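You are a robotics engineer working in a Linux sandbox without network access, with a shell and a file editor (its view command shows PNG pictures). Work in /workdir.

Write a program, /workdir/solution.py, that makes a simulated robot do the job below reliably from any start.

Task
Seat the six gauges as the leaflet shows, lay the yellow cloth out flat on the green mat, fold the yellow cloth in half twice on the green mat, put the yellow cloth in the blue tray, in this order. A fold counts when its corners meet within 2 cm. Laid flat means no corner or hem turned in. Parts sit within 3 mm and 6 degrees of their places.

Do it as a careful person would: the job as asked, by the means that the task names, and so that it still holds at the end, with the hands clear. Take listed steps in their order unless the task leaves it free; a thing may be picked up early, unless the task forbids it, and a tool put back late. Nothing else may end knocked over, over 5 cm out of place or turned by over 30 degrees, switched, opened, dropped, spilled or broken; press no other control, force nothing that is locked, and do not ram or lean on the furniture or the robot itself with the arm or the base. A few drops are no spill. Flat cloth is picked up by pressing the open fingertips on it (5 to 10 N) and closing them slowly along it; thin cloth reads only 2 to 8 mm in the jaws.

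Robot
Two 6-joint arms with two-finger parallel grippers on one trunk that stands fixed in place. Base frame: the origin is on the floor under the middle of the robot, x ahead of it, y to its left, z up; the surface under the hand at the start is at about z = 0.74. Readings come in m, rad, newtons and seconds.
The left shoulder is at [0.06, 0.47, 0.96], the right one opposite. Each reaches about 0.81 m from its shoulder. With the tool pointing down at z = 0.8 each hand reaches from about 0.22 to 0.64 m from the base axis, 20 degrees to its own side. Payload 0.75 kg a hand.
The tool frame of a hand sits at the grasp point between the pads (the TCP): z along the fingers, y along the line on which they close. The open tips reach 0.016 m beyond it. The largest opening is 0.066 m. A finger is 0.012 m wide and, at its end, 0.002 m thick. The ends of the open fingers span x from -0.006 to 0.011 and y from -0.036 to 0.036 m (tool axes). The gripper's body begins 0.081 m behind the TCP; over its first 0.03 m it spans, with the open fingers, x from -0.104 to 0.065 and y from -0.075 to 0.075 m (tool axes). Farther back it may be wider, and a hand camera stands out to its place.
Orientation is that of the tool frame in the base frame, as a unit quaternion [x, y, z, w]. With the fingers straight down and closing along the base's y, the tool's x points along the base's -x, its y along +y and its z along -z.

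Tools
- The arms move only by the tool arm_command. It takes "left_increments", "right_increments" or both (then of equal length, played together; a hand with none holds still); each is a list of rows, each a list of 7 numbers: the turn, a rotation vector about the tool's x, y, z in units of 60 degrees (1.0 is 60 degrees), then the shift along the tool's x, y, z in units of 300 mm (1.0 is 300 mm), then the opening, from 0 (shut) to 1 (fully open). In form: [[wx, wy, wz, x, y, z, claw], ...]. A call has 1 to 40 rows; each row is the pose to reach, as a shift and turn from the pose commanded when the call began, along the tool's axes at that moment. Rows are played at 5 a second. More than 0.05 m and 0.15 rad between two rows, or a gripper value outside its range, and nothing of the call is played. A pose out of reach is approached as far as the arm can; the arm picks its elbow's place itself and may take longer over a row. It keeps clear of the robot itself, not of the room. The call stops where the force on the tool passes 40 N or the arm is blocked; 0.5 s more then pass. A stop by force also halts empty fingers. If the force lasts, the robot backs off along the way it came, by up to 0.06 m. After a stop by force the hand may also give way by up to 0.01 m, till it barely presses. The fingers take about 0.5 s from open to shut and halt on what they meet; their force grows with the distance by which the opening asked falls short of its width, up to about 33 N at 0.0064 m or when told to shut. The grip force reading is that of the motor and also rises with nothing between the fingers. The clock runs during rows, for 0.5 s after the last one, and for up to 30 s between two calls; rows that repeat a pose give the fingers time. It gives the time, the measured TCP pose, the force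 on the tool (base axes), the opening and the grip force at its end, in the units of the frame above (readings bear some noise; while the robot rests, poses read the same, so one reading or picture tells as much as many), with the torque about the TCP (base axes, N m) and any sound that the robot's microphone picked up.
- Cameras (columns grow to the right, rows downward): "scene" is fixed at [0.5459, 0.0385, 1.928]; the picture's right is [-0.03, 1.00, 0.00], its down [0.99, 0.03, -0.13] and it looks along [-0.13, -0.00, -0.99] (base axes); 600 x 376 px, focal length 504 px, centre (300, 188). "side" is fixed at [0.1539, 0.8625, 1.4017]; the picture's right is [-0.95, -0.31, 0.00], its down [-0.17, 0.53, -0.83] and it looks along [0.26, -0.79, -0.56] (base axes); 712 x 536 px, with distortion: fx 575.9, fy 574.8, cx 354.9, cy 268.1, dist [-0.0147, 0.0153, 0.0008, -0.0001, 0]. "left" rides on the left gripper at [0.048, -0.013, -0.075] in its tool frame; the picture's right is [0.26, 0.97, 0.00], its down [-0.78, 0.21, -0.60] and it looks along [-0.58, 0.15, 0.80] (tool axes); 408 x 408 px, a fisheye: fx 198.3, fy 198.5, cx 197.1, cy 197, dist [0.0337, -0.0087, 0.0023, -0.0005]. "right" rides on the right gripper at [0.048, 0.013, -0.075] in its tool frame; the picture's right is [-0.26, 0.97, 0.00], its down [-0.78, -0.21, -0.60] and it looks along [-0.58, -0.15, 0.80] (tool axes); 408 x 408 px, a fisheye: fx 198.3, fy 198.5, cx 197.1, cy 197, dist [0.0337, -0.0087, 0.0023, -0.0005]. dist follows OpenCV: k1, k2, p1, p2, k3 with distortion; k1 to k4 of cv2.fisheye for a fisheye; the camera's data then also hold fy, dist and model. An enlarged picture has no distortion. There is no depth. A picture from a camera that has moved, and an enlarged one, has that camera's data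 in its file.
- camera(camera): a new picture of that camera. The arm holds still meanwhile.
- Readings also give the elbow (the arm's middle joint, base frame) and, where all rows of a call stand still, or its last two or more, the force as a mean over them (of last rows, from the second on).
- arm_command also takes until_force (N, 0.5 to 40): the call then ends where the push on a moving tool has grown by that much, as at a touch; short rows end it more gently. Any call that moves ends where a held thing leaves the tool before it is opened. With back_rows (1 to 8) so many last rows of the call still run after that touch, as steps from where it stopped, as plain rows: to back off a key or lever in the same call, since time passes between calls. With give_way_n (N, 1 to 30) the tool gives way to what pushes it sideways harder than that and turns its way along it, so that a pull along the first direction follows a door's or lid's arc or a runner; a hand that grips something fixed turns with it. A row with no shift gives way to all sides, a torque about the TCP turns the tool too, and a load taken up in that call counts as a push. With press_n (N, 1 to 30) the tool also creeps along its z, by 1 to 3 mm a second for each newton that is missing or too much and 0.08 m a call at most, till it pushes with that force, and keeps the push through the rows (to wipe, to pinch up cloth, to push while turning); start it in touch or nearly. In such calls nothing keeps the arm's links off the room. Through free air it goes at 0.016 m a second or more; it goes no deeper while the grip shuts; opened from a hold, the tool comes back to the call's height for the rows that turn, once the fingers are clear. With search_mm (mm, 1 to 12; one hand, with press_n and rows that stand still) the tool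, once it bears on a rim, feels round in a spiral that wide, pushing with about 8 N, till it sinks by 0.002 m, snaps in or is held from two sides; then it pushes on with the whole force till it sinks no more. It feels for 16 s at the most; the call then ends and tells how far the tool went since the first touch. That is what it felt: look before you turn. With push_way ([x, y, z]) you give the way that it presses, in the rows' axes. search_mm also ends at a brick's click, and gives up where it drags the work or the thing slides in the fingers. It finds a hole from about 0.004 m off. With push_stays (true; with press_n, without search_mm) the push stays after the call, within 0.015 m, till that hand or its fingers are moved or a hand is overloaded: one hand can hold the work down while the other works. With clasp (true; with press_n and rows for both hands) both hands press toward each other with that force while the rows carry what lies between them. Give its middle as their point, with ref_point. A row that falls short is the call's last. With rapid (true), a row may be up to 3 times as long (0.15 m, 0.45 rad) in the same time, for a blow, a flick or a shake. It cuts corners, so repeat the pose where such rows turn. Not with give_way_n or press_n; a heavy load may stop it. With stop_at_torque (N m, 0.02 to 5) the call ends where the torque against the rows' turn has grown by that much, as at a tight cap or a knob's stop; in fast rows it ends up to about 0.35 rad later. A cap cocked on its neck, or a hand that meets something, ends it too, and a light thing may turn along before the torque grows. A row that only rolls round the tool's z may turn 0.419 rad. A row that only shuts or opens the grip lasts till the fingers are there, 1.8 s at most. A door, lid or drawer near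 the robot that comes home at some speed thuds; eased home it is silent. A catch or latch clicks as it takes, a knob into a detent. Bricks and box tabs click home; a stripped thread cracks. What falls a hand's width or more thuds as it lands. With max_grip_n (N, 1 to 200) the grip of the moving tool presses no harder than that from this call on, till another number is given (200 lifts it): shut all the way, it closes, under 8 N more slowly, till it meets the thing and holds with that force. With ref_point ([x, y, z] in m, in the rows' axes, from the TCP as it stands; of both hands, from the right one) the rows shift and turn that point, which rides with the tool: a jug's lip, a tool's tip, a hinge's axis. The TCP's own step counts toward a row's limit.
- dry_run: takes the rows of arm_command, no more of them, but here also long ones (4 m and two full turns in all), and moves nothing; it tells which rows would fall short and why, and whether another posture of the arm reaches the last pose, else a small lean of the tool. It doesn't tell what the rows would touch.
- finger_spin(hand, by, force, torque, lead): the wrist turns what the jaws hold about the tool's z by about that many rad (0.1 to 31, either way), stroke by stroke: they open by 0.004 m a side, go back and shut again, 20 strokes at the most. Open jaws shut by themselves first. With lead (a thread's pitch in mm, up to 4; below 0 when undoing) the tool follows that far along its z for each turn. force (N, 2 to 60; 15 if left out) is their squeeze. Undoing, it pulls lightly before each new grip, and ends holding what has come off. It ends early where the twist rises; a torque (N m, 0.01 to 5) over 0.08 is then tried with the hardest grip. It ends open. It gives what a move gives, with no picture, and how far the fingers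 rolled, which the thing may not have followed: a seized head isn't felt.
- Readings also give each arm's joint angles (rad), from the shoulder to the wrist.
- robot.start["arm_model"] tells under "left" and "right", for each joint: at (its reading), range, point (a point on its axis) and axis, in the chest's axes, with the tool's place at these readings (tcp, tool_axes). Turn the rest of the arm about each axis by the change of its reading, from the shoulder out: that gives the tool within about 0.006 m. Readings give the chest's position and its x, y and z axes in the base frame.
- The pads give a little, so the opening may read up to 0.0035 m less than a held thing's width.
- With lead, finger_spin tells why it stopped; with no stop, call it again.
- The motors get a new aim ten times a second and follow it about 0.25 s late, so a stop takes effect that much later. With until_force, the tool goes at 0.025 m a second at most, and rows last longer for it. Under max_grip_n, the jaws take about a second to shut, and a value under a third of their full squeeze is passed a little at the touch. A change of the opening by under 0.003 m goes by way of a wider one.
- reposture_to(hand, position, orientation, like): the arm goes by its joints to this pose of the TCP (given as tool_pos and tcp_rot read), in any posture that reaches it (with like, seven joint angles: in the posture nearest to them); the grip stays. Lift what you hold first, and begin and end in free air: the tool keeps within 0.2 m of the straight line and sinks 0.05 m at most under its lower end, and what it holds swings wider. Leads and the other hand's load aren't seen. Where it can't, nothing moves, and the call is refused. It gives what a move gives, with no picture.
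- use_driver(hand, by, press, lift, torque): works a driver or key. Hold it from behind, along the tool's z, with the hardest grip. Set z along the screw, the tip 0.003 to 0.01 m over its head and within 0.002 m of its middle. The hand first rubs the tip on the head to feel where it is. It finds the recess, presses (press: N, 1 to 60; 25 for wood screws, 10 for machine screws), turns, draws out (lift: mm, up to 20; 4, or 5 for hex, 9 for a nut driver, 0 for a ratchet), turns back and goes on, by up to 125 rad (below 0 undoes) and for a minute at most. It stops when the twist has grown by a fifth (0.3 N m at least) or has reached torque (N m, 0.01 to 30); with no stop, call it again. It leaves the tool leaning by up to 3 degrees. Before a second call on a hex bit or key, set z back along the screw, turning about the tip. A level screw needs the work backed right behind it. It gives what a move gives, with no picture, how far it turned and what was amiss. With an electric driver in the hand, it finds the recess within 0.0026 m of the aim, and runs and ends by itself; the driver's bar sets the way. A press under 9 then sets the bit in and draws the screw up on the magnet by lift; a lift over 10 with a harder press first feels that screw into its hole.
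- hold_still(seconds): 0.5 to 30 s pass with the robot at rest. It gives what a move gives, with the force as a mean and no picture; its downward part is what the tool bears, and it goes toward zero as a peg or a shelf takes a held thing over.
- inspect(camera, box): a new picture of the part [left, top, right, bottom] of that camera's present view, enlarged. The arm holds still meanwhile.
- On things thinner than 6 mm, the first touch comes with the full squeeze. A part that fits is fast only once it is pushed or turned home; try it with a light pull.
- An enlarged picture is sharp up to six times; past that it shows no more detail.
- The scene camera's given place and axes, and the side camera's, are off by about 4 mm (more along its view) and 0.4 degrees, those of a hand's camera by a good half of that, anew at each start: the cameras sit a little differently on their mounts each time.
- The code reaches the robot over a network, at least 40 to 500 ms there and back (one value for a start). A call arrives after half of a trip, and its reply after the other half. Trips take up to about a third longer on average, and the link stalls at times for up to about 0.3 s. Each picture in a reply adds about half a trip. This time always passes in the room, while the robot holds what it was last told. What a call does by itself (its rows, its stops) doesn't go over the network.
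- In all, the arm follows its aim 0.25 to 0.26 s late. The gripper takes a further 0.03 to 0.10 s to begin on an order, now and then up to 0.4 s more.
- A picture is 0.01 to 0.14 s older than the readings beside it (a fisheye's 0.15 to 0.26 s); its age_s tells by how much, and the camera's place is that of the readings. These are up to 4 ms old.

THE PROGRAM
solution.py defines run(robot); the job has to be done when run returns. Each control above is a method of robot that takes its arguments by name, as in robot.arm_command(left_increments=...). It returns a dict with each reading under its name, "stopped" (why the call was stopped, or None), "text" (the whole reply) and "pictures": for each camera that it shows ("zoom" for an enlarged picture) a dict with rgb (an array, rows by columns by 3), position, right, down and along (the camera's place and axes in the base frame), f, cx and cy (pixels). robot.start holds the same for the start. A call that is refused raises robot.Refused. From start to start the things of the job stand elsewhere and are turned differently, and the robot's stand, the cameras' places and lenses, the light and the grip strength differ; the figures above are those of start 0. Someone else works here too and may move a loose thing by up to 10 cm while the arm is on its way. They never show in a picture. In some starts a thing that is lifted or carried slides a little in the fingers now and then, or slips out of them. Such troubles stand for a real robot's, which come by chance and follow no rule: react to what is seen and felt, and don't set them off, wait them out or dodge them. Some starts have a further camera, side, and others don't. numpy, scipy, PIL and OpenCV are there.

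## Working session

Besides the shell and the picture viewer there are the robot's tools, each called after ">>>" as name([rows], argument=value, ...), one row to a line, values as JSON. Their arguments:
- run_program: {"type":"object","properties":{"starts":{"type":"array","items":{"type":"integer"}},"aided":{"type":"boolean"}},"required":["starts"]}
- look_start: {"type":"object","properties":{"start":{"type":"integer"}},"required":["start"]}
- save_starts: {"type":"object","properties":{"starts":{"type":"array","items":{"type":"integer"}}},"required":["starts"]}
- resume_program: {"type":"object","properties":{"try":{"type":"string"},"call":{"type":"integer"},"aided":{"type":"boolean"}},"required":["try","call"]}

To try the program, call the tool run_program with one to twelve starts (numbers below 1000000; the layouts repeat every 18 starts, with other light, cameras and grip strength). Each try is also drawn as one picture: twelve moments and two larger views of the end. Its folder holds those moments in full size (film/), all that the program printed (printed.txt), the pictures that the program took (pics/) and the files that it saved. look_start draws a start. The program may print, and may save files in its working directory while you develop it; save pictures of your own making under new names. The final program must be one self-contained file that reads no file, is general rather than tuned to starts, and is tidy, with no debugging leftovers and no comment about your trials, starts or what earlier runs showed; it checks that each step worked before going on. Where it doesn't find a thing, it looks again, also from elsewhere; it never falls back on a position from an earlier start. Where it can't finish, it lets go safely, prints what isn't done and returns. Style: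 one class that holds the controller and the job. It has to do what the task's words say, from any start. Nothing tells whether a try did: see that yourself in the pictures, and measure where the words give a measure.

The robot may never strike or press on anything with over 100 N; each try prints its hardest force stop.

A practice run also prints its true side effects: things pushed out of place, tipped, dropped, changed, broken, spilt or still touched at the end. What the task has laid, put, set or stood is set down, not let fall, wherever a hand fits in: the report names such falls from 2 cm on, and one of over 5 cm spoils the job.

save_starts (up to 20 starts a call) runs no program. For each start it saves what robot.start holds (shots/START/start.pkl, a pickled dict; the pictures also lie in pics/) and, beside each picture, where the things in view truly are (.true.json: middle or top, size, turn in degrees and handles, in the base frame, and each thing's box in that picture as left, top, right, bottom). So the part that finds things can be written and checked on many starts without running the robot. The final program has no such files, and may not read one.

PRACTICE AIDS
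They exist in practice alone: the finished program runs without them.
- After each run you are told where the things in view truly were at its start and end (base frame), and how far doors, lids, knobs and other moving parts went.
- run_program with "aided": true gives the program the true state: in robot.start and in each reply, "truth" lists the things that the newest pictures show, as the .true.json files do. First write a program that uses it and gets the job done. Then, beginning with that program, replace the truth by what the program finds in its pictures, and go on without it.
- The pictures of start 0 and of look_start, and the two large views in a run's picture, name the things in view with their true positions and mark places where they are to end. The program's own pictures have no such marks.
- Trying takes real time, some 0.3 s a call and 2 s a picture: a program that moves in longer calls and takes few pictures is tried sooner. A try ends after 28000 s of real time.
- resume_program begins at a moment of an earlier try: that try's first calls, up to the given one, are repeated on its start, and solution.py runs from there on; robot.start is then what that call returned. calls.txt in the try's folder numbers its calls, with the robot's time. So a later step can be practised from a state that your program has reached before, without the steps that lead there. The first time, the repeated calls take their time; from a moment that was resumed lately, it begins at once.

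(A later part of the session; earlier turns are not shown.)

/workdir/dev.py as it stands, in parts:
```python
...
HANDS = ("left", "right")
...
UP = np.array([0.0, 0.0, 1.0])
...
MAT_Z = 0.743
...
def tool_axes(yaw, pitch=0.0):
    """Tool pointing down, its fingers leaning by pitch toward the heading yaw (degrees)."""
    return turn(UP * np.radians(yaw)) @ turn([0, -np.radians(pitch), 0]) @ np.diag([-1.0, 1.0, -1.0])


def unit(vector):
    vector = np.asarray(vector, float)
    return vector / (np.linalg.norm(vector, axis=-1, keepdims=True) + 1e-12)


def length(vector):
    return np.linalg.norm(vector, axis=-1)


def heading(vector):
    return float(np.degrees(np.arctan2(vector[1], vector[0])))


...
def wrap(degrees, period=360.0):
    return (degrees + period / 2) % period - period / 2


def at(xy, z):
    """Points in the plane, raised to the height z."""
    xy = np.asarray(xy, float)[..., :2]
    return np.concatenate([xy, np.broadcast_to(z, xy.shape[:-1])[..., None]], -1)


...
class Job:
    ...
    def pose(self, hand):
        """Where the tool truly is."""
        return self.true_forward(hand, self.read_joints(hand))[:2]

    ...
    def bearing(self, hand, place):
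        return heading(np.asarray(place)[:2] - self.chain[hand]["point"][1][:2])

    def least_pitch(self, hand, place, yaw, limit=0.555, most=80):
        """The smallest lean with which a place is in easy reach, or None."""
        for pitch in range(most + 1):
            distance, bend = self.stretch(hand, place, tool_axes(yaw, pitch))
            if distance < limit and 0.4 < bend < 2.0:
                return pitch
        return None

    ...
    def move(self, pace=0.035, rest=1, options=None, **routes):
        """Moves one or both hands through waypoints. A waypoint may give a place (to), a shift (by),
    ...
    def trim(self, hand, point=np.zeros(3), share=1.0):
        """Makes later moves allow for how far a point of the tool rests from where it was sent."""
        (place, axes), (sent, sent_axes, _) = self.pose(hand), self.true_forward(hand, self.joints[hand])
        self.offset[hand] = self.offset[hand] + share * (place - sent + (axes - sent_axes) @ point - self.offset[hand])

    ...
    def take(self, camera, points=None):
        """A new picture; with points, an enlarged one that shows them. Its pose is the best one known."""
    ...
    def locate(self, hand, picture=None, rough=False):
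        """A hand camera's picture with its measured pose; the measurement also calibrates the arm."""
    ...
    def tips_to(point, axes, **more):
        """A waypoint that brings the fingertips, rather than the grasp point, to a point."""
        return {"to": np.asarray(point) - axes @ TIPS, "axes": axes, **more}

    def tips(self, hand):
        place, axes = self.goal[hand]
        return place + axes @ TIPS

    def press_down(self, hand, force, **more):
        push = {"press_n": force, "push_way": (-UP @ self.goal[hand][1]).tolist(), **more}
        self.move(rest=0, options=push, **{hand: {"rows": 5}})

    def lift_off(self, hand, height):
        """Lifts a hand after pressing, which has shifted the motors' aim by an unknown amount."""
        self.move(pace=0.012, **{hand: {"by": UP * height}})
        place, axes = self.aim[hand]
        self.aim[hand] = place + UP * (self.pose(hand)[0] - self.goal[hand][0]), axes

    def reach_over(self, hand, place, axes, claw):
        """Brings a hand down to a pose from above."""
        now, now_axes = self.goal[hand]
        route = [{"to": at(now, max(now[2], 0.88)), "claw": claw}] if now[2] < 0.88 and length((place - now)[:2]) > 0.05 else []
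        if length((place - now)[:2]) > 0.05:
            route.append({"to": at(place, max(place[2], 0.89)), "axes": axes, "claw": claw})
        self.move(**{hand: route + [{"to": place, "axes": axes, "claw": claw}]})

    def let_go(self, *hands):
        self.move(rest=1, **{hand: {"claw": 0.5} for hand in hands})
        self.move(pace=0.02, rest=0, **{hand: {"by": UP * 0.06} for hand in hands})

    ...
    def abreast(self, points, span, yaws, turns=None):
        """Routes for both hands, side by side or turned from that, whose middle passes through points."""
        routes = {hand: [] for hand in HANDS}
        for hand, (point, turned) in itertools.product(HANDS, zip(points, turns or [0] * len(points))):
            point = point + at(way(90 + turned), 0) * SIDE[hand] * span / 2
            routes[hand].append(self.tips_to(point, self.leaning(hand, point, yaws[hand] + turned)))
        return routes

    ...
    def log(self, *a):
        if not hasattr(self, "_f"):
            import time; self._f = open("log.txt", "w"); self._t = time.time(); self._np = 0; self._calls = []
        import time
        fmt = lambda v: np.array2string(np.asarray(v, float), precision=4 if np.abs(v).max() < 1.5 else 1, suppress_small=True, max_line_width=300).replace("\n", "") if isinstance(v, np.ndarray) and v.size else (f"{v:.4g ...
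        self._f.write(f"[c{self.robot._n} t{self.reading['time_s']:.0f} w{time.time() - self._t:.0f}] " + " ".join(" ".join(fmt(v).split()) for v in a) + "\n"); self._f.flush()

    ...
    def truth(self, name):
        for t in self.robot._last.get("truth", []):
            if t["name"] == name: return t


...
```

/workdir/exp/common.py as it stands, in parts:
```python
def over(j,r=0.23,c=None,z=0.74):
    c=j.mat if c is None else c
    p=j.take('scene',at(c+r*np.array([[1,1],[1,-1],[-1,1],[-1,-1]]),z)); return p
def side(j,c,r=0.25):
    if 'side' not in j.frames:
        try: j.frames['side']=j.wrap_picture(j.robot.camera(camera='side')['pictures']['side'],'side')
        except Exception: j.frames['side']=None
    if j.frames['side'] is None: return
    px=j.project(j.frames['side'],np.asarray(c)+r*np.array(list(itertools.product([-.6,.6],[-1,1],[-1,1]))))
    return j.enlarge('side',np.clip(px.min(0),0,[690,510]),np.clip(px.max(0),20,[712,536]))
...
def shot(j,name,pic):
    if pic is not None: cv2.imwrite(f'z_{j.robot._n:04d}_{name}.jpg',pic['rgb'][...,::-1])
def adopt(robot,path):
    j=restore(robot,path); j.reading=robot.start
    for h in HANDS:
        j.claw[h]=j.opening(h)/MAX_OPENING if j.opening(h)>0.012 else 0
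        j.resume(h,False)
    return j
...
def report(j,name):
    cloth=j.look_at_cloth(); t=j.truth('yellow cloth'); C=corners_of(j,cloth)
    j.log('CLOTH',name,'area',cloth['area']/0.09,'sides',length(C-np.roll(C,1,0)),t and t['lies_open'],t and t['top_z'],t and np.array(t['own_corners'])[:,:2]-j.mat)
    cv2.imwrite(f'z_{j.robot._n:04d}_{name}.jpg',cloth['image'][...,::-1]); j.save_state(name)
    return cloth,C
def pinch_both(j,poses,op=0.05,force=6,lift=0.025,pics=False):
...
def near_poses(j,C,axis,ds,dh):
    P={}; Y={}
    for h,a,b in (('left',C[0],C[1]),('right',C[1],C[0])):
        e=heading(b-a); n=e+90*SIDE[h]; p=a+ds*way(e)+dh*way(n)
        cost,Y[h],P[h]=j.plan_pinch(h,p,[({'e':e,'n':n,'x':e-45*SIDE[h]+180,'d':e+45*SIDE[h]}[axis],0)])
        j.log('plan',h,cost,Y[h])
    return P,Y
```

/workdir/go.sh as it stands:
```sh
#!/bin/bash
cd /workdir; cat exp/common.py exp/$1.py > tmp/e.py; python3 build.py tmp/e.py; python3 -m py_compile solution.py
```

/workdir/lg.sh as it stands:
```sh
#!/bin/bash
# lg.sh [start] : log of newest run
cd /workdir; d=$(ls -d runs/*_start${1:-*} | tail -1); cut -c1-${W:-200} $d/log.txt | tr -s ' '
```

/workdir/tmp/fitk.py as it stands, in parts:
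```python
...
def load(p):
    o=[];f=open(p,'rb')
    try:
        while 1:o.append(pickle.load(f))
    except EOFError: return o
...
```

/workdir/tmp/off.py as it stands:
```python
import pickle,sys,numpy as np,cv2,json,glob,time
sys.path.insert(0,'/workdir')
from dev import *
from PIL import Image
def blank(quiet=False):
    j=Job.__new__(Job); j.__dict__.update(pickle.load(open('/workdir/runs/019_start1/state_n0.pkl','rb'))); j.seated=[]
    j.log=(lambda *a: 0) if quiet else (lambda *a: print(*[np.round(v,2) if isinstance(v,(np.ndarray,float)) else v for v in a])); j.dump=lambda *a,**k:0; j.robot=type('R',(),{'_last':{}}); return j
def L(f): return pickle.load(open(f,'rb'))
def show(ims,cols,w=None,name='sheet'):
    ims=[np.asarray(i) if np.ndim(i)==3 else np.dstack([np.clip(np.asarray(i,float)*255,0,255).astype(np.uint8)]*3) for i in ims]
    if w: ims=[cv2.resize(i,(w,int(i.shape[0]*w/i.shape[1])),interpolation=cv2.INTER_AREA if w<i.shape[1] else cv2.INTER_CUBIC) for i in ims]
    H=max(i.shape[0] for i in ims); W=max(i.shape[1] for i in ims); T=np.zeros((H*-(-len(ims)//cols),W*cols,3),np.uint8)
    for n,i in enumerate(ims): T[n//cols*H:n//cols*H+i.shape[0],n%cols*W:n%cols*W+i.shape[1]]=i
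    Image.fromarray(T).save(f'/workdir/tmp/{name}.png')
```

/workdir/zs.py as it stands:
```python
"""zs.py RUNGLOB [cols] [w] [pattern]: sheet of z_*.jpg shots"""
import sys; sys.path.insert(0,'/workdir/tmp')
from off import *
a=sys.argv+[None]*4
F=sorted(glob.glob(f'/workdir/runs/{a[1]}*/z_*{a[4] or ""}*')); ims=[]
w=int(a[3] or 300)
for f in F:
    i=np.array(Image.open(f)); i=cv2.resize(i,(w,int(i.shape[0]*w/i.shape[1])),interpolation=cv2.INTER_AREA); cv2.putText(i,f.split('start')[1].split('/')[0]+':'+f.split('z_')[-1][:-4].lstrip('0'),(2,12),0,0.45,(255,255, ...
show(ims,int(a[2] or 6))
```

```bash
cd /workdir && W=220 ./lg.sh | grep -v -e locate -e dump -e tray -e STATE; python3 zs.py 034 6 290
```

```text
[c2 t119 w0] CLOTH a area 0.8542 sides [0.2518 0.2968 0.2602 0.2694] 0.87 0.773 [[ 0.1231 0.1078] [-0.1009 0.1148] [-0.1079 -0.1812] [ 0.1291 -0.1472]]
[c2 t119 w1] plan left 7.422 -88.87
[c2 t119 w1] plan right 7.376 87.43
[c3 t124 w2] mv 15 l:[0.408,0.128,0.792] e[-9.0,-0.1,-2.2] F[2,-2,6] w50.5 g0.2 r:[0.409,-0.147,0.794] e[-4.5,1.3,0.1] F[4,3,6] w49.6 g0.1
[c6 t126 w5] mv 4 l:[0.417,0.128,0.763] e[-0.5,-0.4,-1.0] F[-8,6,5] w50.5 g0.0 r:[0.41,-0.147,0.764] e[-3.3,1.6,-0.2] F[-11,-7,7] w49.6 g0.1
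[c7 t128 w7] mv 5 l:[0.418,0.126,0.762] e[1.1,-1.9,-1.5] F[-9,7,12] w49.8 g0.1 {'press_n': 6, 'push_way': [0.24192189559966773, 0.0, 0.9702957262759965]}
[c8 t130 w9] mv 5 r:[0.412,-0.146,0.763] e[-1.9,2.7,-0.8] F[-9,-7,14] w49.0 g0.0 {'press_n': 6, 'push_way': [0.24192189559966773, 0.0, 0.9702957262759965]}
[c11 t133 w14] mv 3 l:[0.422,0.126,0.762] e[5.0,-2.0,-1.6] F[-7,7,9] w2.1 g33.1 r:[0.416,-0.146,0.763] e[2.1,2.0,-0.9] F[-9,-8,9] w2.1 g33.5
[c12 t135 w16] mv 4 l:[0.42,0.127,0.782] e[2.2,-0.9,-7.3] F[2,-2,-9] w1.9 g33.4 r:[0.414,-0.147,0.785] e[0.2,1.4,-4.2] F[1,0,-8] w2.1 g32.9
[c12 t135 w16] PINCH (0.0019, 33.4) (0.0021, 32.9)
[c15 t140 w25] mv 19 l:[0.653,0.14,1.074] e[4.5,0.1,-4.7] F[-17,9,-2] w1.9 g33.5 r:[0.65,-0.139,1.072] e[2.4,0.2,-6.6] F[-19,-9,-3] w2.1 g32.9
[c17 t140 w27] span 0.2688 0.2685
[c18 t146 w36] mv 23 l:[0.348,0.131,0.769] e[2.1,-1.1,1.3] F[12,-12,-7] w1.9 g32.9 r:[0.346,-0.131,0.768] e[0.2,1.0,0.3] F[12,12,-6] w2.1 g33.3
[c22 t148 w41] mv 2 l:[0.348,0.131,0.769] e[1.7,-1.1,1.5] F[10,-10,-6] w33.0 g0.1 r:[0.345,-0.131,0.768] e[-0.7,1.2,0.4] F[6,8,-6] w33.1 g0.0
[c25 t150 w42] mv 3 l:[0.348,0.131,0.829] e[1.7,-0.9,0.8] F[0,0,-8] w33.0 g0.0 r:[0.345,-0.131,0.827] e[-1.3,1.6,-1.0] F[-3,-2,-9] w33.1 g0.1
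[c26 t154 w44] mv 14 l:[0.157,0.223,1.065] e[6.8,3.5,4.8] F[5,-10,3] w33.0 g0.1 r:[0.156,-0.223,1.062] e[5.7,-3.0,2.4] F[6,11,5] w33.1 g0.2
[c28 t154 w45] CLOTH b area 0.9502 sides [0.2851 0.2905 0.2703 0.2838] 0.98 0.767 [[ 0.1071 0.1258] [-0.1789 0.1218] [-0.1779 -0.1702] [ 0.0951 -0.1502]]
[c28 t154 w45] plan left 6.21 -89.32
[c28 t154 w45] plan right 6.075 89.2
[c29 t158 w46] mv 13 l:[0.351,0.134,0.798] e[1.1,-0.5,4.0] F[2,-3,6] w49.9 g0.0 r:[0.35,-0.137,0.795] e[0.6,-0.6,0.6] F[4,2,6] w50.1 g0.0
[c32 t161 w49] mv 4 l:[0.35,0.134,0.763] e[-0.1,-0.4,-1.1] F[2,-1,5] w49.9 g0.0 r:[0.349,-0.135,0.764] e[-0.8,1.0,-0.4] F[4,2,7] w50.1 g0.0
[c33 t162 w51] mv 5 l:[0.351,0.133,0.762] e[0.5,-0.9,-2.1] F[2,2,14] w49.3 g0.1 {'press_n': 6, 'push_way': [0.24192189559966773, 0.0, 0.9702957262759965]}
[c34 t164 w53] mv 5 r:[0.349,-0.135,0.763] e[-0.2,1.1,-1.2] F[-1,-3,12] w49.6 g0.1 {'press_n': 6, 'push_way': [0.24192189559966773, 0.0, 0.9702957262759965]}
[c37 t172 w62] mv 3 l:[0.352,0.132,0.762] e[2.1,-2.2,-2.0] F[2,0,9] w2.2 g32.1 r:[0.35,-0.133,0.763] e[0.5,2.8,-1.3] F[-1,-2,8] w6.7 g5.6
[c38 t173 w65] mv 4 l:[0.349,0.133,0.783] e[-1.3,-0.9,-6.1] F[0,1,-9] w2.1 g33.3 r:[0.346,-0.135,0.785] e[-3.3,1.2,-4.3] F[1,0,-7] w2.1 g33.3
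[c38 t173 w65] PINCH (0.0021, 33.3) (0.0021, 33.3)
[c41 t179 w73] mv 20 l:[0.65,0.139,1.072] e[2.5,2.1,-6.1] F[-18,8,-3] w2.1 g32.4 r:[0.649,-0.135,1.074] e[1.2,1.3,-4.6] F[-13,-6,0] w2.1 g33.1
[c42 t179 w74] span 0.2625 0.2631
[c43 t184 w82] mv 23 l:[0.346,0.13,0.768] e[0.4,1.2,-0.5] F[11,-11,-7] w2.1 g32.9 r:[0.345,-0.128,0.769] e[-1.1,0.8,1.1] F[13,12,-6] w2.1 g33.5
[c47 t187 w87] mv 2 l:[0.345,0.131,0.767] e[-0.5,1.3,-1.1] F[10,-11,-7] w33.1 g0.1 r:[0.344,-0.128,0.769] e[-1.5,0.8,1.3] F[7,7,-6] w33.1 g0.0
[c50 t189 w90] mv 3 l:[0.346,0.131,0.827] e[-0.3,1.3,-1.3] F[-1,0,-9] w33.1 g0.0 r:[0.344,-0.128,0.827] e[-1.5,1.0,-1.4] F[-1,-3,-8] w33.1 g0.1
[c51 t192 w91] mv 14 l:[0.158,0.224,1.062] e[7.9,4.4,1.6] F[4,-11,4] w33.1 g0.1 r:[0.155,-0.221,1.062] e[4.7,-1.4,2.3] F[5,11,5] w33.1 g0.1
[c53 t192 w93] CLOTH c area 0.8932 sides [0.2742 0.2791 0.2711 0.2858] 0.9 0.768 [[ 0.0901 0.1408] [-0.1819 0.1148] [-0.1779 -0.1642] [ 0.0931 -0.1362]]
```

View /workdir/tmp/sheet.png

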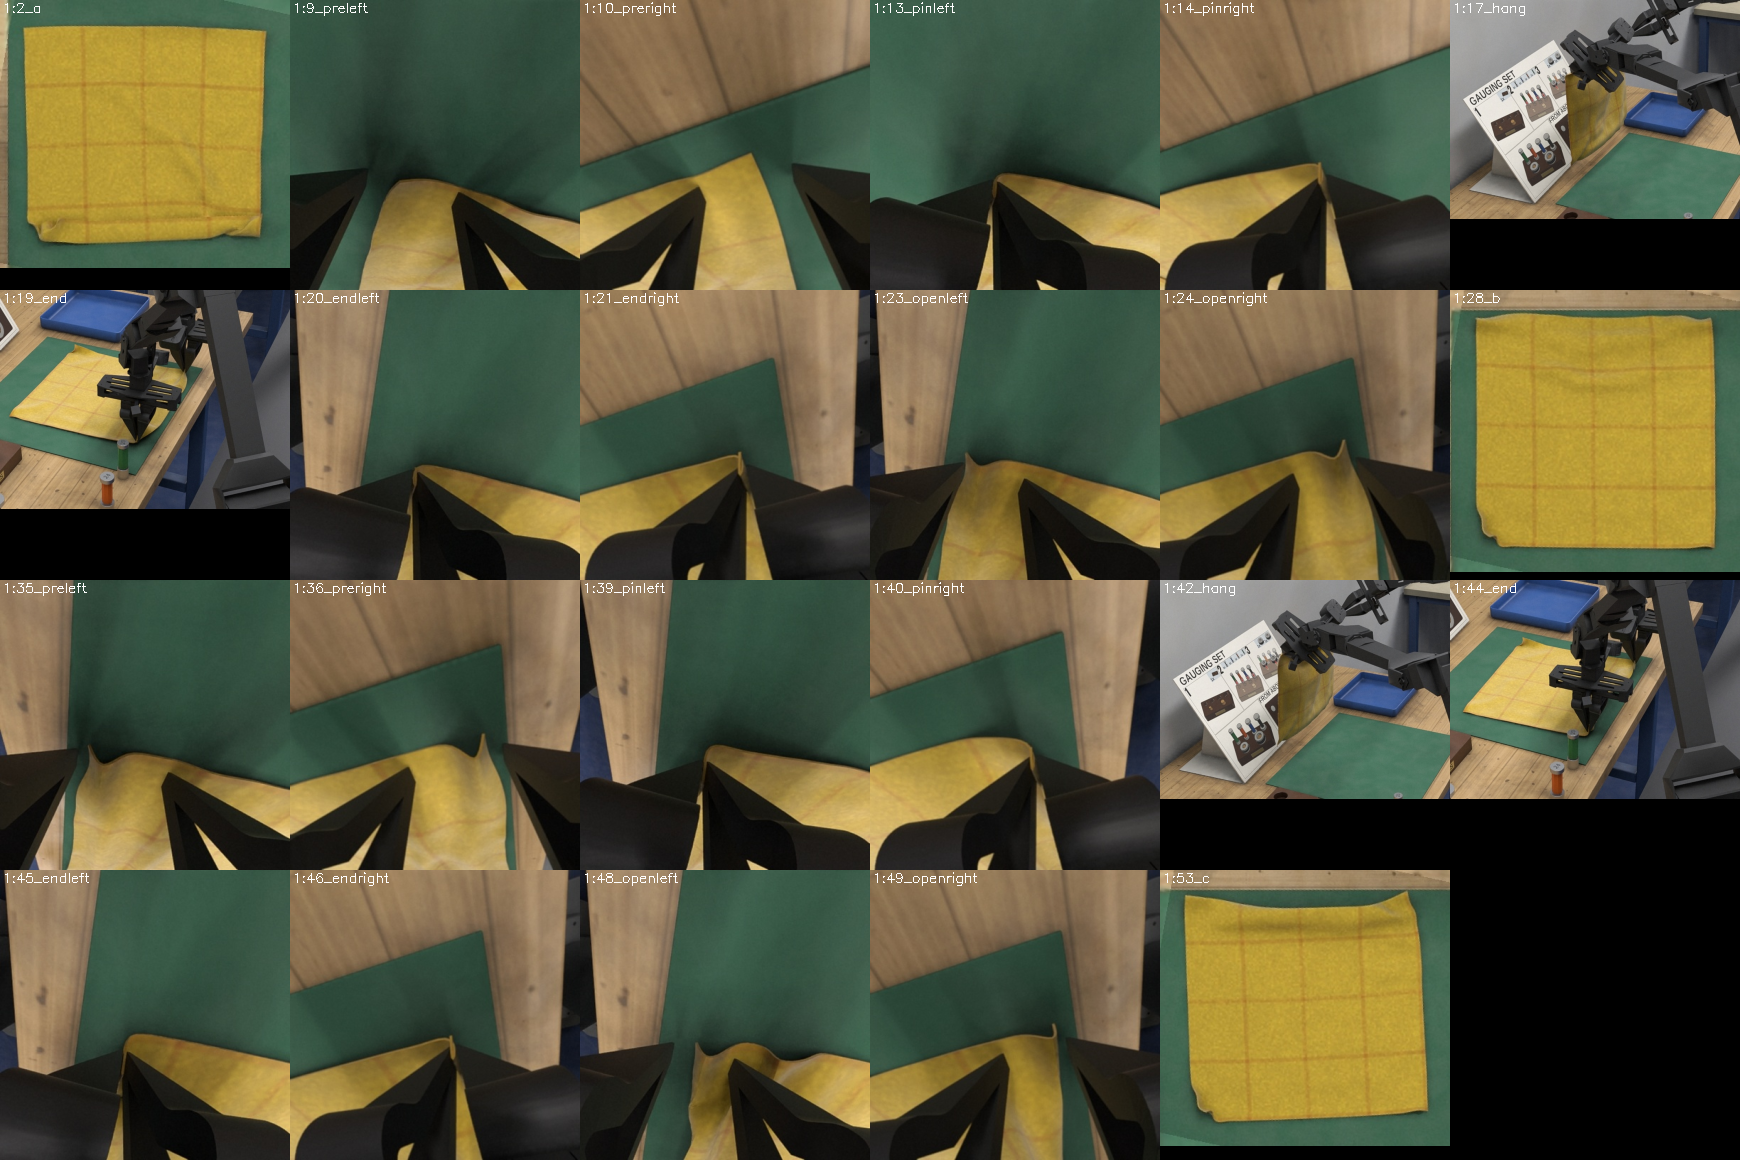

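```bash
cd /workdir && python3 - <<'EOF'
import sys; sys.path.insert(0,'tmp')
from off import *
d='runs/034_start1/'
ims=[np.array(Image.open(d+f)) for f in ('z_0019_end.jpg','z_0028_b.jpg','z_0044_end.jpg','z_0053_c.jpg')]
ims=[cv2.resize(i,(800,int(800*i.shape[0]/i.shape[1])),interpolation=cv2.INTER_CUBIC) for i in ims]
show(ims,2)
EOF
```

```text
(no output)
```

View /workdir/tmp/sheet.png

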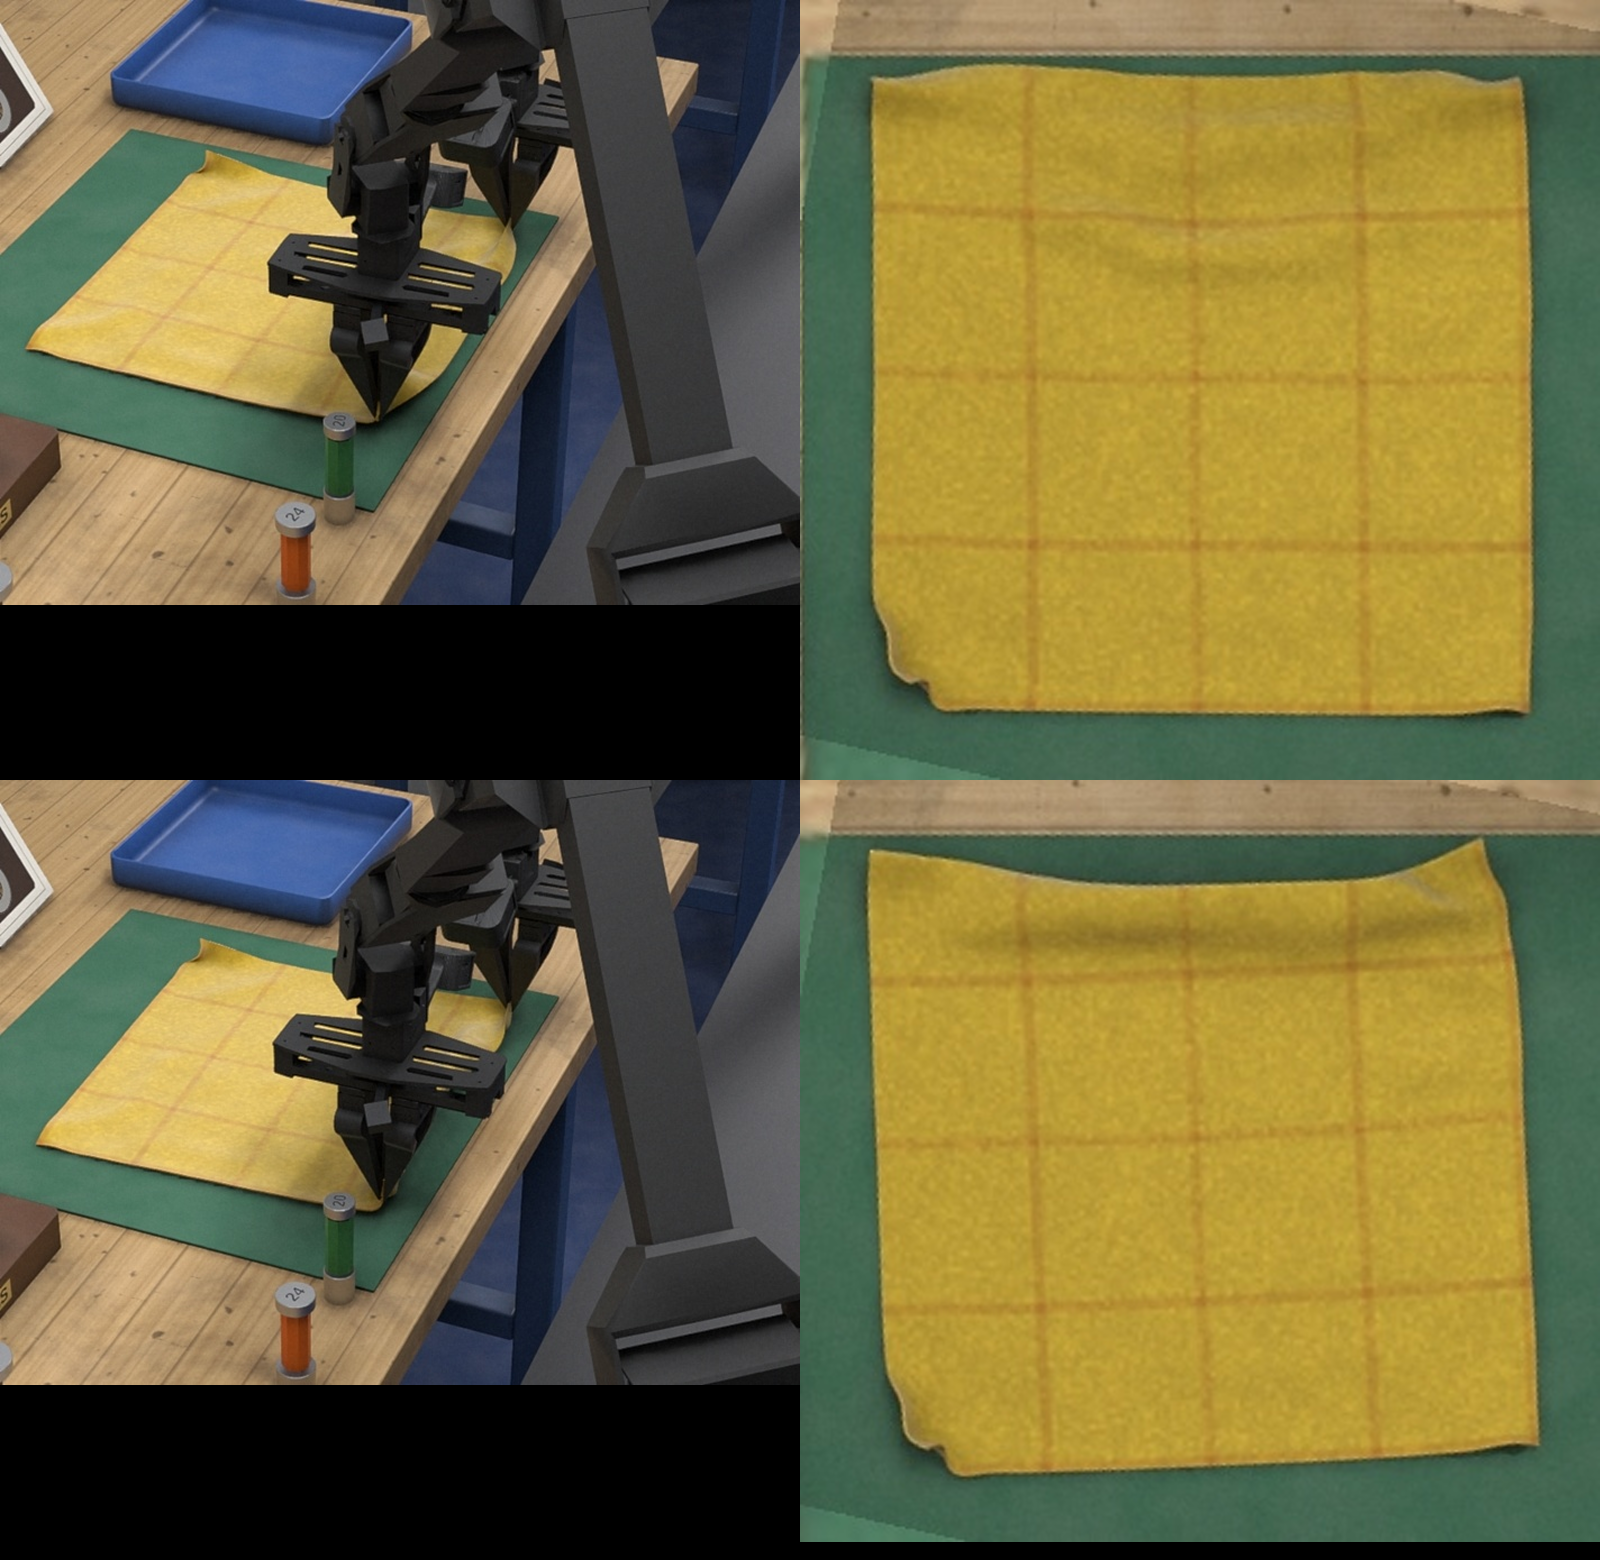

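```bash
cd /workdir && cat >> exp/common.py <<'EOF'
def touch(j,h,p,yaw,force,claw=0.0,least=10,**more):
    p=at(p,MAT_Z); A=tool_axes(yaw,max(least,j.least_pitch(h,p+UP*0.012,yaw) or 0)); pose=j.tips_to(p,A)
    j.reach_over(h,pose['to']+UP*0.03,A,claw); j.locate(h); j.trim(h)
    j.move(pace=0.012,**{h:{'to':pose['to']+UP*0.005}})
    if force: j.press_down(h,force,**more)
    return A
def stroke(j,h,a,b,force=2,claw=0.0,yaw=None):
    yaw=j.bearing(h,b) if yaw is None else yaw
    least=max(j.least_pitch(h,at(q,MAT_Z+0.012),yaw) or 0 for q in (a,b))
    A=touch(j,h,a,yaw,force,claw,max(10,least))
    j.move(pace=0.012,rest=0,options={'press_n':force,'push_way':(-UP@A).tolist()} if force else None,**{h:{'by':at(b-a,0)}})
    j.lift_off(h,0.04)
EOF
cat > exp/e15.py <<'EOF'
def run(robot):
    j=adopt(robot,'/workdir/runs/034_start1/state_c.pkl')
    cloth,C=report(j,'a'); M=cloth['middle']
    touch(j,'left',M+[0,0.05],j.bearing('left',M),12,push_stays=True)
    d=unit(C[2]-M); far=M+0.21*d
    stroke(j,'right',M+0.13*d,M+0.225*d)
    shot(j,'s1',side(j,at(far,0.76),0.1))
    d=unit(C[1]-M)
    stroke(j,'right',M+0.13*d,M+0.225*d)
    shot(j,'s2',side(j,at(M,0.76),0.2))
    j.lift_off('left',0.05)
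    cloth,C=report(j,'b')
    shot(j,'s3',side(j,at(M,0.76),0.2))
EOF
./go.sh e15
```

```text
(no output)
```

>>> resume_program(try="034_start1", call=112, aided=true)

```text
start 1: the program ran to its end; ended at 234 s after 25 calls; force stops 0; side effects: none; picture: runs/035_start1/film.png
truly, at the start (base frame, m): green plug gauge middle [0.341, 0.231, 0.778], turned -74.0 degrees; orange plug gauge middle [0.33, 0.326, 0.778], turned -102.0 degrees; blue plug gauge middle [0.43, 0.564, 0.778], turned 67.0 degrees; black plug gauge middle [0.47, 0.445, 0.778], turned -1.0 degrees; small ring gauge middle [0.372, 0.417, 0.748], turned -155.0 degrees; large ring gauge middle [0.526, 0.507, 0.75], turned 5.0 degrees; yellow cloth middle [0.414, -0.378, 0.759], its own corners [[0.354, -0.329, 0.765], [0.393, -0.428, 0.742], [0.354, -0.422, 0.741], [0.449, -0.274, 0.741]], 19% lying open; green mat top [0.511, 0.02, 0.743], turned 90.0 degrees; cloth tray top [0.636, -0.315, 0.744], turned -90.0 degrees; gauge stand middle [0.586, 0.355, 0.762], turned -90.0 degrees
truly, at the end (base frame, m): green plug gauge middle [0.341, 0.231, 0.778], turned -74.0 degrees; orange plug gauge middle [0.33, 0.326, 0.778], turned -102.0 degrees; blue plug gauge middle [0.43, 0.564, 0.778], turned 67.0 degrees; black plug gauge middle [0.47, 0.445, 0.778], turned -1.0 degrees; small ring gauge middle [0.372, 0.417, 0.748], turned -155.0 degrees; large ring gauge middle [0.526, 0.507, 0.75], turned 5.0 degrees; yellow cloth middle [0.461, -0.003, 0.748], its own corners [[0.603, 0.142, 0.744], [0.331, 0.101, 0.748], [0.343, -0.141, 0.744], [0.597, -0.136, 0.751]], 80% lying open; green mat top [0.511, 0.02, 0.743], turned 90.0 degrees; cloth tray top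 [0.636, -0.315, 0.744], turned -90.0 degrees
```

```bash
cd /workdir && W=160 ./lg.sh | grep -v -e locate -e dump -e tray -e STATE; python3 zs.py 035 3 500
```

```text
[c2 t193 w0] CLOTH a area 0.8933 sides [0.275 0.2789 0.2712 0.2858] 0.9 0.768 [[ 0.0901 0.1408] [-0.1819 0.1148] [-0.1779 -0.1642] [ 0.0931 -0.1362]]
[c3 t198 w2] mv 16 l:[0.465,0.057,0.787] e[-7.9,-2.5,-1.9] F[2,-3,6] w0.0 g25.2
[c5 t200 w4] mv 4 l:[0.472,0.06,0.765] e[-0.8,-0.1,1.1] F[-2,2,4] w0.0 g26.1
[c6 t202 w6] mv 5 l:[0.473,0.058,0.762] e[0.3,-1.4,-2.5] F[-20,20,19] w0.0 g25.8 {'press_n': 12, 'push_way': [0.17364817766693033, 0.0, 0.984807753012208], 'pus
[c7 t206 w11] mv 18 r:[0.55,-0.089,0.784] e[-8.3,-1.7,-3.9] F[2,2,5] w0.0 g25.6
[c9 t208 w15] mv 4 r:[0.558,-0.085,0.764] e[0.4,2.5,0.6] F[-12,-8,5] w0.0 g25.6
[c10 t210 w17] mv 5 r:[0.56,-0.085,0.763] e[1.7,3.2,0.3] F[-13,-9,10] w0.0 g25.9 {'press_n': 2, 'push_way': [0.48480962024633706, 0.0, 0.8746197071393957]}
[c11 t212 w21] mv 8 r:[0.621,-0.144,0.763] e[-3.0,12.8,0.4] F[-24,-8,9] w0.0 g25.6 {'press_n': 2, 'push_way': [0.48480962024633706, 0.0, 0.8746197071393957]}
[c12 t214 w23] mv 5 r:[0.623,-0.154,0.796] e[-0.5,2.9,-7.4] F[-4,-2,-8] w0.0 g26.0
[c14 t218 w29] mv 16 r:[0.384,-0.085,0.792] e[1.3,0.2,2.9] F[4,3,5] w0.0 g25.2
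[c16 t220 w32] mv 4 r:[0.382,-0.086,0.766] e[-0.4,-0.4,1.6] F[4,4,6] w0.0 g25.5
[c17 t222 w35] mv 5 r:[0.382,-0.085,0.762] e[-0.7,-0.1,-1.9] F[1,0,12] w0.0 g25.7 {'press_n': 2, 'push_way': [0.17364817766693033, 0.0, 0.984807753012208]}
[c18 t224 w38] mv 8 r:[0.323,-0.146,0.762] e[5.8,7.8,-2.1] F[8,9,-1] w0.0 g25.5 {'press_n': 2, 'push_way': [0.17364817766693033, 0.0, 0.984807753012208]}
[c19 t226 w41] mv 5 r:[0.316,-0.153,0.79] e[-0.9,1.0,-13.9] F[-1,0,-10] w0.0 g25.9
[c21 t228 w43] mv 6 l:[0.471,0.061,0.799] e[-1.5,1.5,-15.3] F[-1,1,-8] w0.0 g26.1
[c22 t232 w45] mv 15 l:[0.154,0.225,1.066] e[3.6,5.2,5.7] F[4,-11,4] w0.0 g25.6 r:[0.151,-0.223,1.062] e[0.9,-2.9,2.3] F[6,11,4] w0.0 g25.8
[c24 t232 w46] CLOTH b area 0.7885 sides [0.2775 0.246 0.2667 0.2793] 0.8 0.772 [[ 0.0921 0.1208] [-0.1799 0.0798] [-0.1679 -0.1622] [ 0.0861 -0.1572]]
```

View /workdir/tmp/sheet.png

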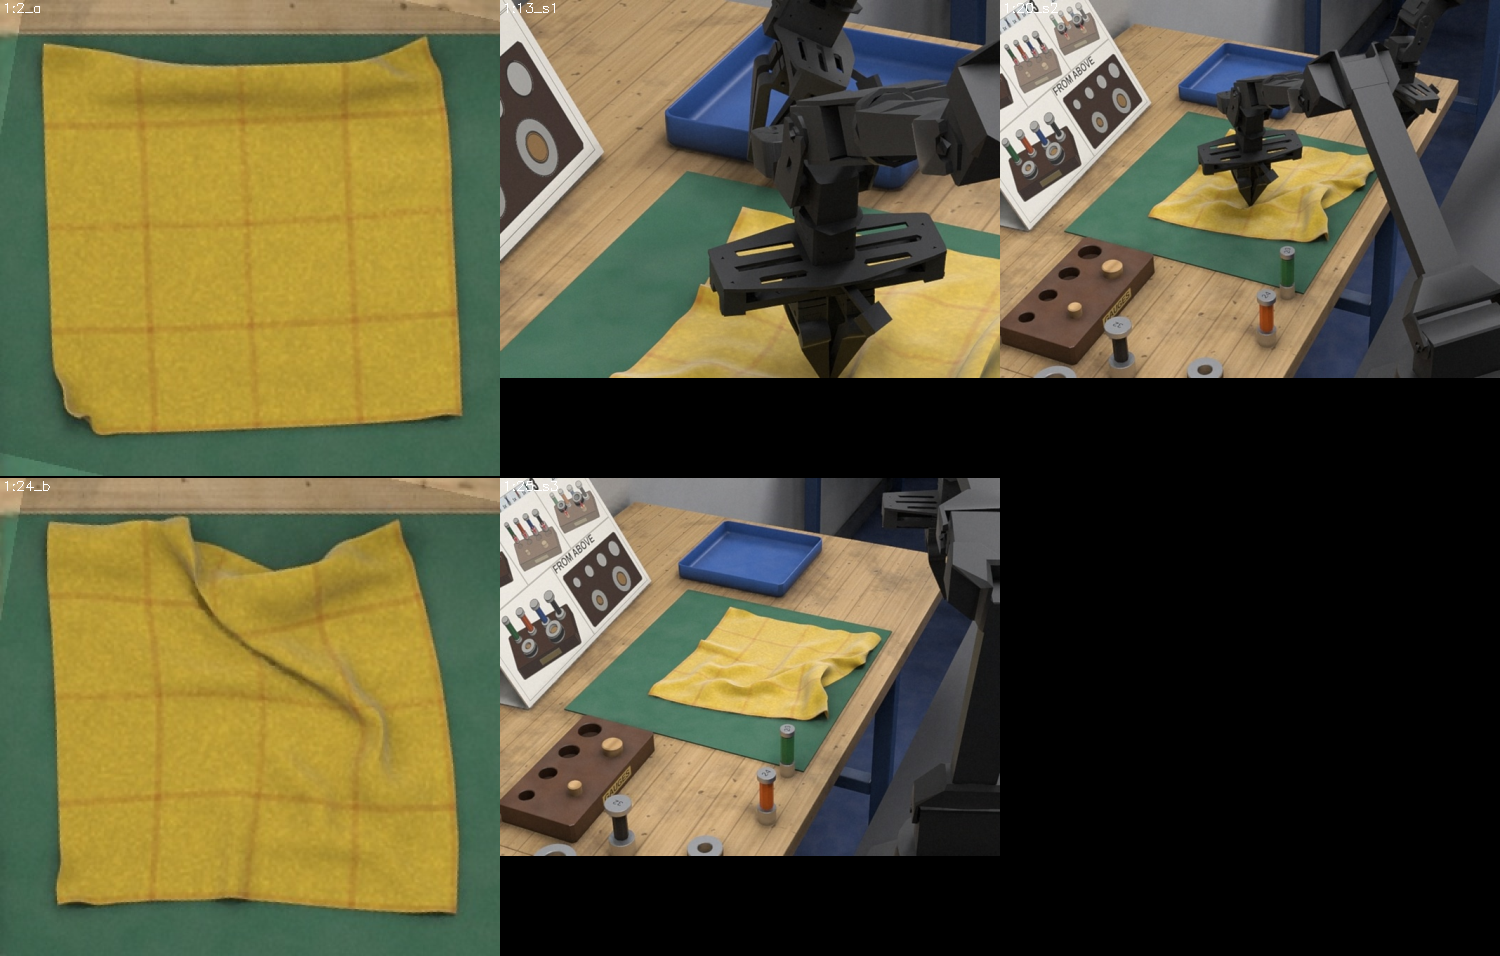

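```bash
cd /workdir && python3 - <<'EOF'
import sys; sys.path.insert(0,'tmp')
from off import *
d='runs/034_start1/'
ims=[np.array(Image.open(d+f)) for f in ('z_0014_pinright.jpg','z_0023_openleft.jpg','z_0024_openright.jpg','z_0046_endright.jpg','z_0048_openleft.jpg','z_0049_openright.jpg')]
print(ims[0].shape)
h=ims[0].shape[0]
ims=[cv2.resize(i[int(h*.42):int(h*.95),int(h*.22):int(h*.85)],(520,437),interpolation=cv2.INTER_CUBIC) for i in ims]
show(ims,3)
EOF
cat runs/029_start*/log.txt | grep PINCH | awk '{print $6*1000}' | sort -n | uniq -c | tr -s ' \n' ' '
python3 - <<'EOF'
import glob,pickle,numpy as np
for f in sorted(glob.glob('/workdir/runs/029*/d_*_cloth.pkl')+glob.glob('/workdir/runs/034*/d_*_cloth.pkl')):
    D=pickle.load(open(f,'rb')); t=D['truth']
    if t and t['lies_open']>0.93: 
        k=np.array(t['own_corners']); print(f.split('runs/')[1][:24],t['lies_open'],round(D['cloth']['area']/.09,3),t['top_z'],k[:,2],np.linalg.norm(k-np.roll(k,1,0),axis=1).round(3))
EOF
```

```text
(408, 408, 3)
 46 0 1 0.3 1 0.5 2 0.8 3 1.1 1 1.3 2 1.4 3 1.5 8 1.6 1 1.7 6 1.8 9 1.9 1 2 5 2.1 16 2.2 9 2.3 3 2.4 6 2.5 3 2.7 6 2.8 1 2.9 2 3 1 3.1 2 3.2 1 3.3 3 3.4 2 4.6 1 5 1 7.9 1 9.5 1 9.7 1 9.9 029_start0/d_0083_cloth. 0.98 0.965 0.761 [0.744 0.761 0.755 0.744] [0.296 0.291 0.28  0.29 ]
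029_start0/d_0094_cloth. 0.98 0.96 0.762 [0.744 0.762 0.754 0.744] [0.281 0.277 0.283 0.291]
029_start0/d_0112_cloth. 0.98 0.955 0.762 [0.744 0.762 0.754 0.744] [0.28  0.285 0.281 0.289]
029_start11/d_0124_cloth 0.97 0.954 0.759 [0.757 0.744 0.744 0.759] [0.293 0.273 0.279 0.277]
029_start12/d_0095_cloth 0.97 0.958 0.769 [0.757 0.744 0.744 0.769] [0.264 0.293 0.292 0.28 ]
029_start5/d_0186_cloth. 0.99 0.966 0.752 [0.744 0.741 0.752 0.747] [0.292 0.297 0.294 0.288]
029_start5/d_0217_cloth. 0.94 0.919 0.767 [0.744 0.744 0.751 0.746] [0.291 0.266 0.294 0.289]
029_start5/d_0229_cloth. 0.94 0.92 0.765 [0.745 0.744 0.751 0.746] [0.291 0.267 0.294 0.289]
034_start1/d_0028_cloth. 0.98 0.95 0.767 [0.744 0.746 0.746 0.767] [0.277 0.286 0.292 0.275]
```

View /workdir/tmp/sheet.png

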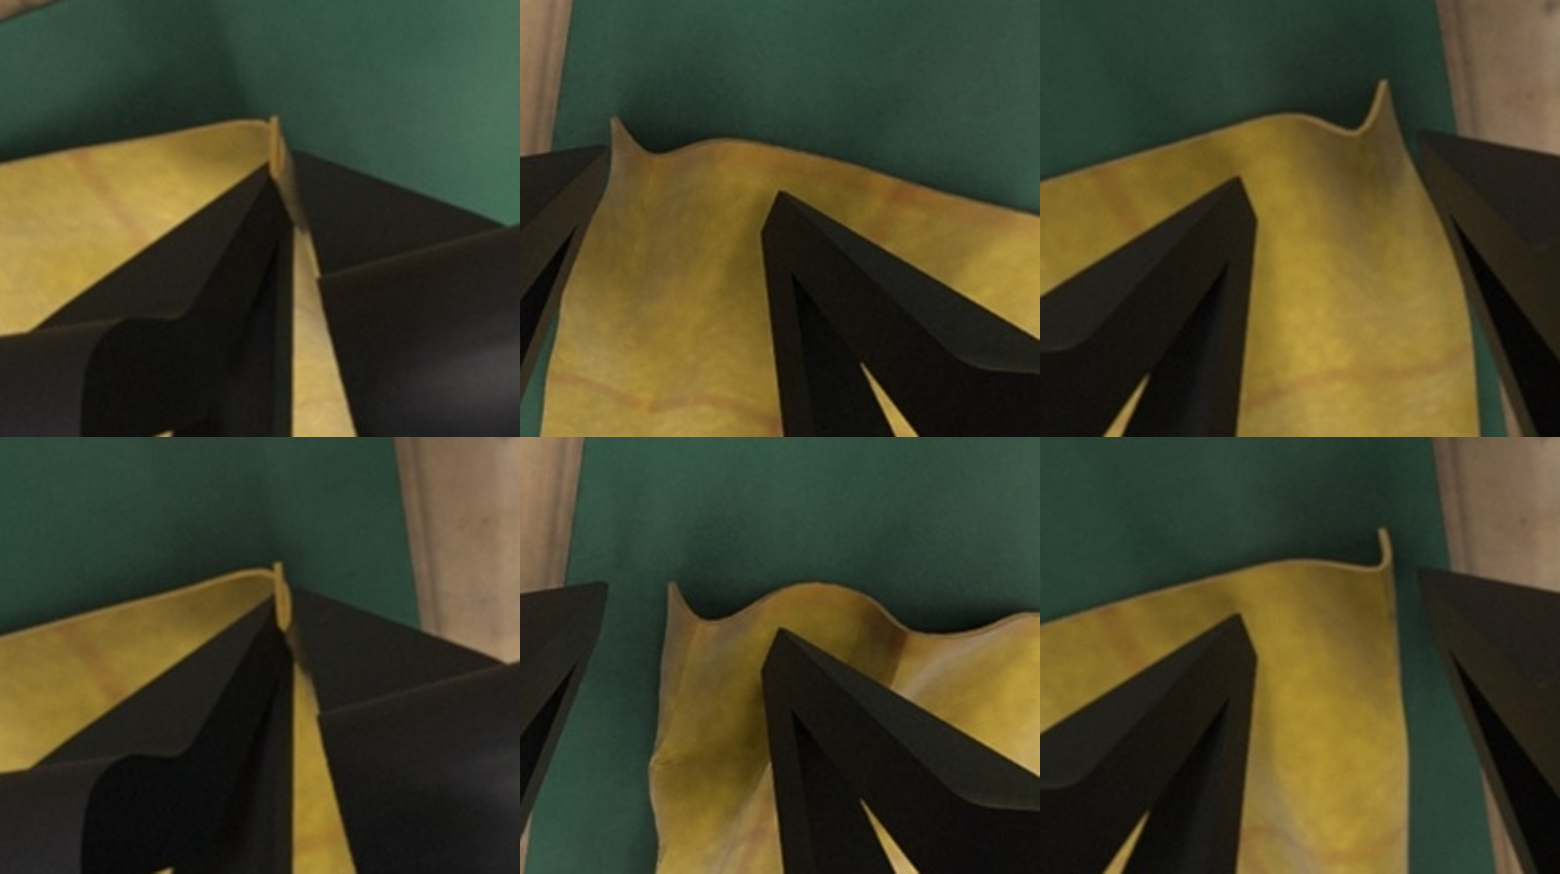

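```bash
cd /workdir && cat >> exp/common.py <<'EOF'
def grab_near(j,C,axis='n',ds=0.012,dh=0.010,op=0.05,pics=False):
    P,Y=near_poses(j,C,axis,ds,dh); turned=wrap(heading(C[0]-C[1])-90)
    if not pinch_both(j,P,op,pics=pics): j.let_go(*HANDS); return None
    L,R=j.tips('left'),j.tips('right')
    return {h:Y[h]-turned for h in HANDS},turned,(L+R)/2,length(L-R)
EOF
cat > exp/e16.py <<'EOF'
def run(robot):
    j=adopt(robot,'/workdir/runs/029_start11/state_n4.pkl')
    cloth,C=report(j,'a'); m=j.mat
    yaws,turned,mid,span=grab_near(j,C); span=0.272
    y=np.clip(0,m[1]-0.03,m[1]); X=lambda x,z: np.array([m[0]+x,y,z])
    x0=-0.17; c=X(x0,1.07)
    j.move(pace=0.03,rest=4,**j.abreast([X(-0.08,0.85),X(-0.05,0.97),X(-0.08,1.07),c],span,yaws,[turned*0.67,turned*0.33,0,0]))
    shot(j,'hang',side(j,X(x0,0.92),0.2)); j.log('span',span,j.span())
    j.move(pace=0.02,rest=2,**j.abreast([X(x0+0.025,1.03),X(x0+0.10,0.96),X(x0+0.20,0.885)],span,yaws))
    shot(j,'top',side(j,X(x0+0.1,0.8),0.18)); shot(j,'top',over(j))
    j.move(pace=0.02,rest=2,**j.abreast([X(x0+0.16,0.875),X(x0+0.07,0.80)],span,yaws))
    shot(j,'low',side(j,X(x0+0.1,0.8),0.18)); shot(j,'low',over(j))
    for h in HANDS: shot(j,'low'+h,j.take(h))
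    j.log('T',np.array(j.truth('yellow cloth')['own_corners'])-at(m,0))
    j.move(pace=0.015,rest=2,**j.abreast([X(x0+0.03,0.755)],span,yaws))
    for h in HANDS: shot(j,'end'+h,j.take(h))
    j.let_go(*HANDS)
    cloth,C=report(j,'b'); shot(j,'b',side(j,X(x0+0.1,0.75),0.15))
EOF
./go.sh e16
```

```text
(no output)
```

>>> resume_program(try="029_start11", call=124, aided=true)

```text
start 11: the program ran to its end; ended at 236 s after 30 calls; force stops 2, the hardest at 40 N; side effects: none; picture: runs/036_start11/film.png
truly, at the start (base frame, m): green plug gauge middle [0.415, 0.409, 0.778], turned 58.0 degrees; orange plug gauge middle [0.345, 0.155, 0.778], turned -159.0 degrees; blue plug gauge middle [0.331, 0.231, 0.778], turned 63.0 degrees; black plug gauge middle [0.43, 0.14, 0.778], turned 1.0 degrees; small ring gauge middle [0.335, 0.406, 0.748], turned -140.0 degrees; large ring gauge middle [0.422, 0.241, 0.75], turned 90.0 degrees; yellow cloth middle [0.362, -0.429, 0.763], its own corners [[0.284, -0.436, 0.756], [0.348, -0.496, 0.742], [0.31, -0.474, 0.768], [0.378, -0.315, 0.741]], 20% lying open; green mat top [0.461, -0.08, 0.743], turned 90.0 degrees; cloth tray top [0.586, -0.415, 0.744], turned -90.0 degrees; gauge stand middle [0.536, 0.255, 0.762], turned -90.0 degrees; blue tray middle [0.586, -0.415, 0.755], turned -90.0 degrees
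truly, at the end (base frame, m): green plug gauge middle [0.415, 0.409, 0.778], turned 58.0 degrees; orange plug gauge middle [0.345, 0.155, 0.778], turned -159.0 degrees; blue plug gauge middle [0.331, 0.231, 0.778], turned 63.0 degrees; black plug gauge middle [0.43, 0.14, 0.778], turned 1.0 degrees; small ring gauge middle [0.335, 0.406, 0.748], turned -140.0 degrees; large ring gauge middle [0.422, 0.241, 0.75], turned 90.0 degrees; yellow cloth middle [0.377, -0.076, 0.749], its own corners [[0.362, 0.067, 0.744], [0.31, 0.061, 0.746], [0.306, -0.206, 0.757], [0.368, -0.222, 0.745]], 49% lying open; green mat top [0.461, -0.08, 0.743], turned 90.0 degrees; cloth tray top [0.586, -0.415, 0.744], turned -90.0 degrees
```

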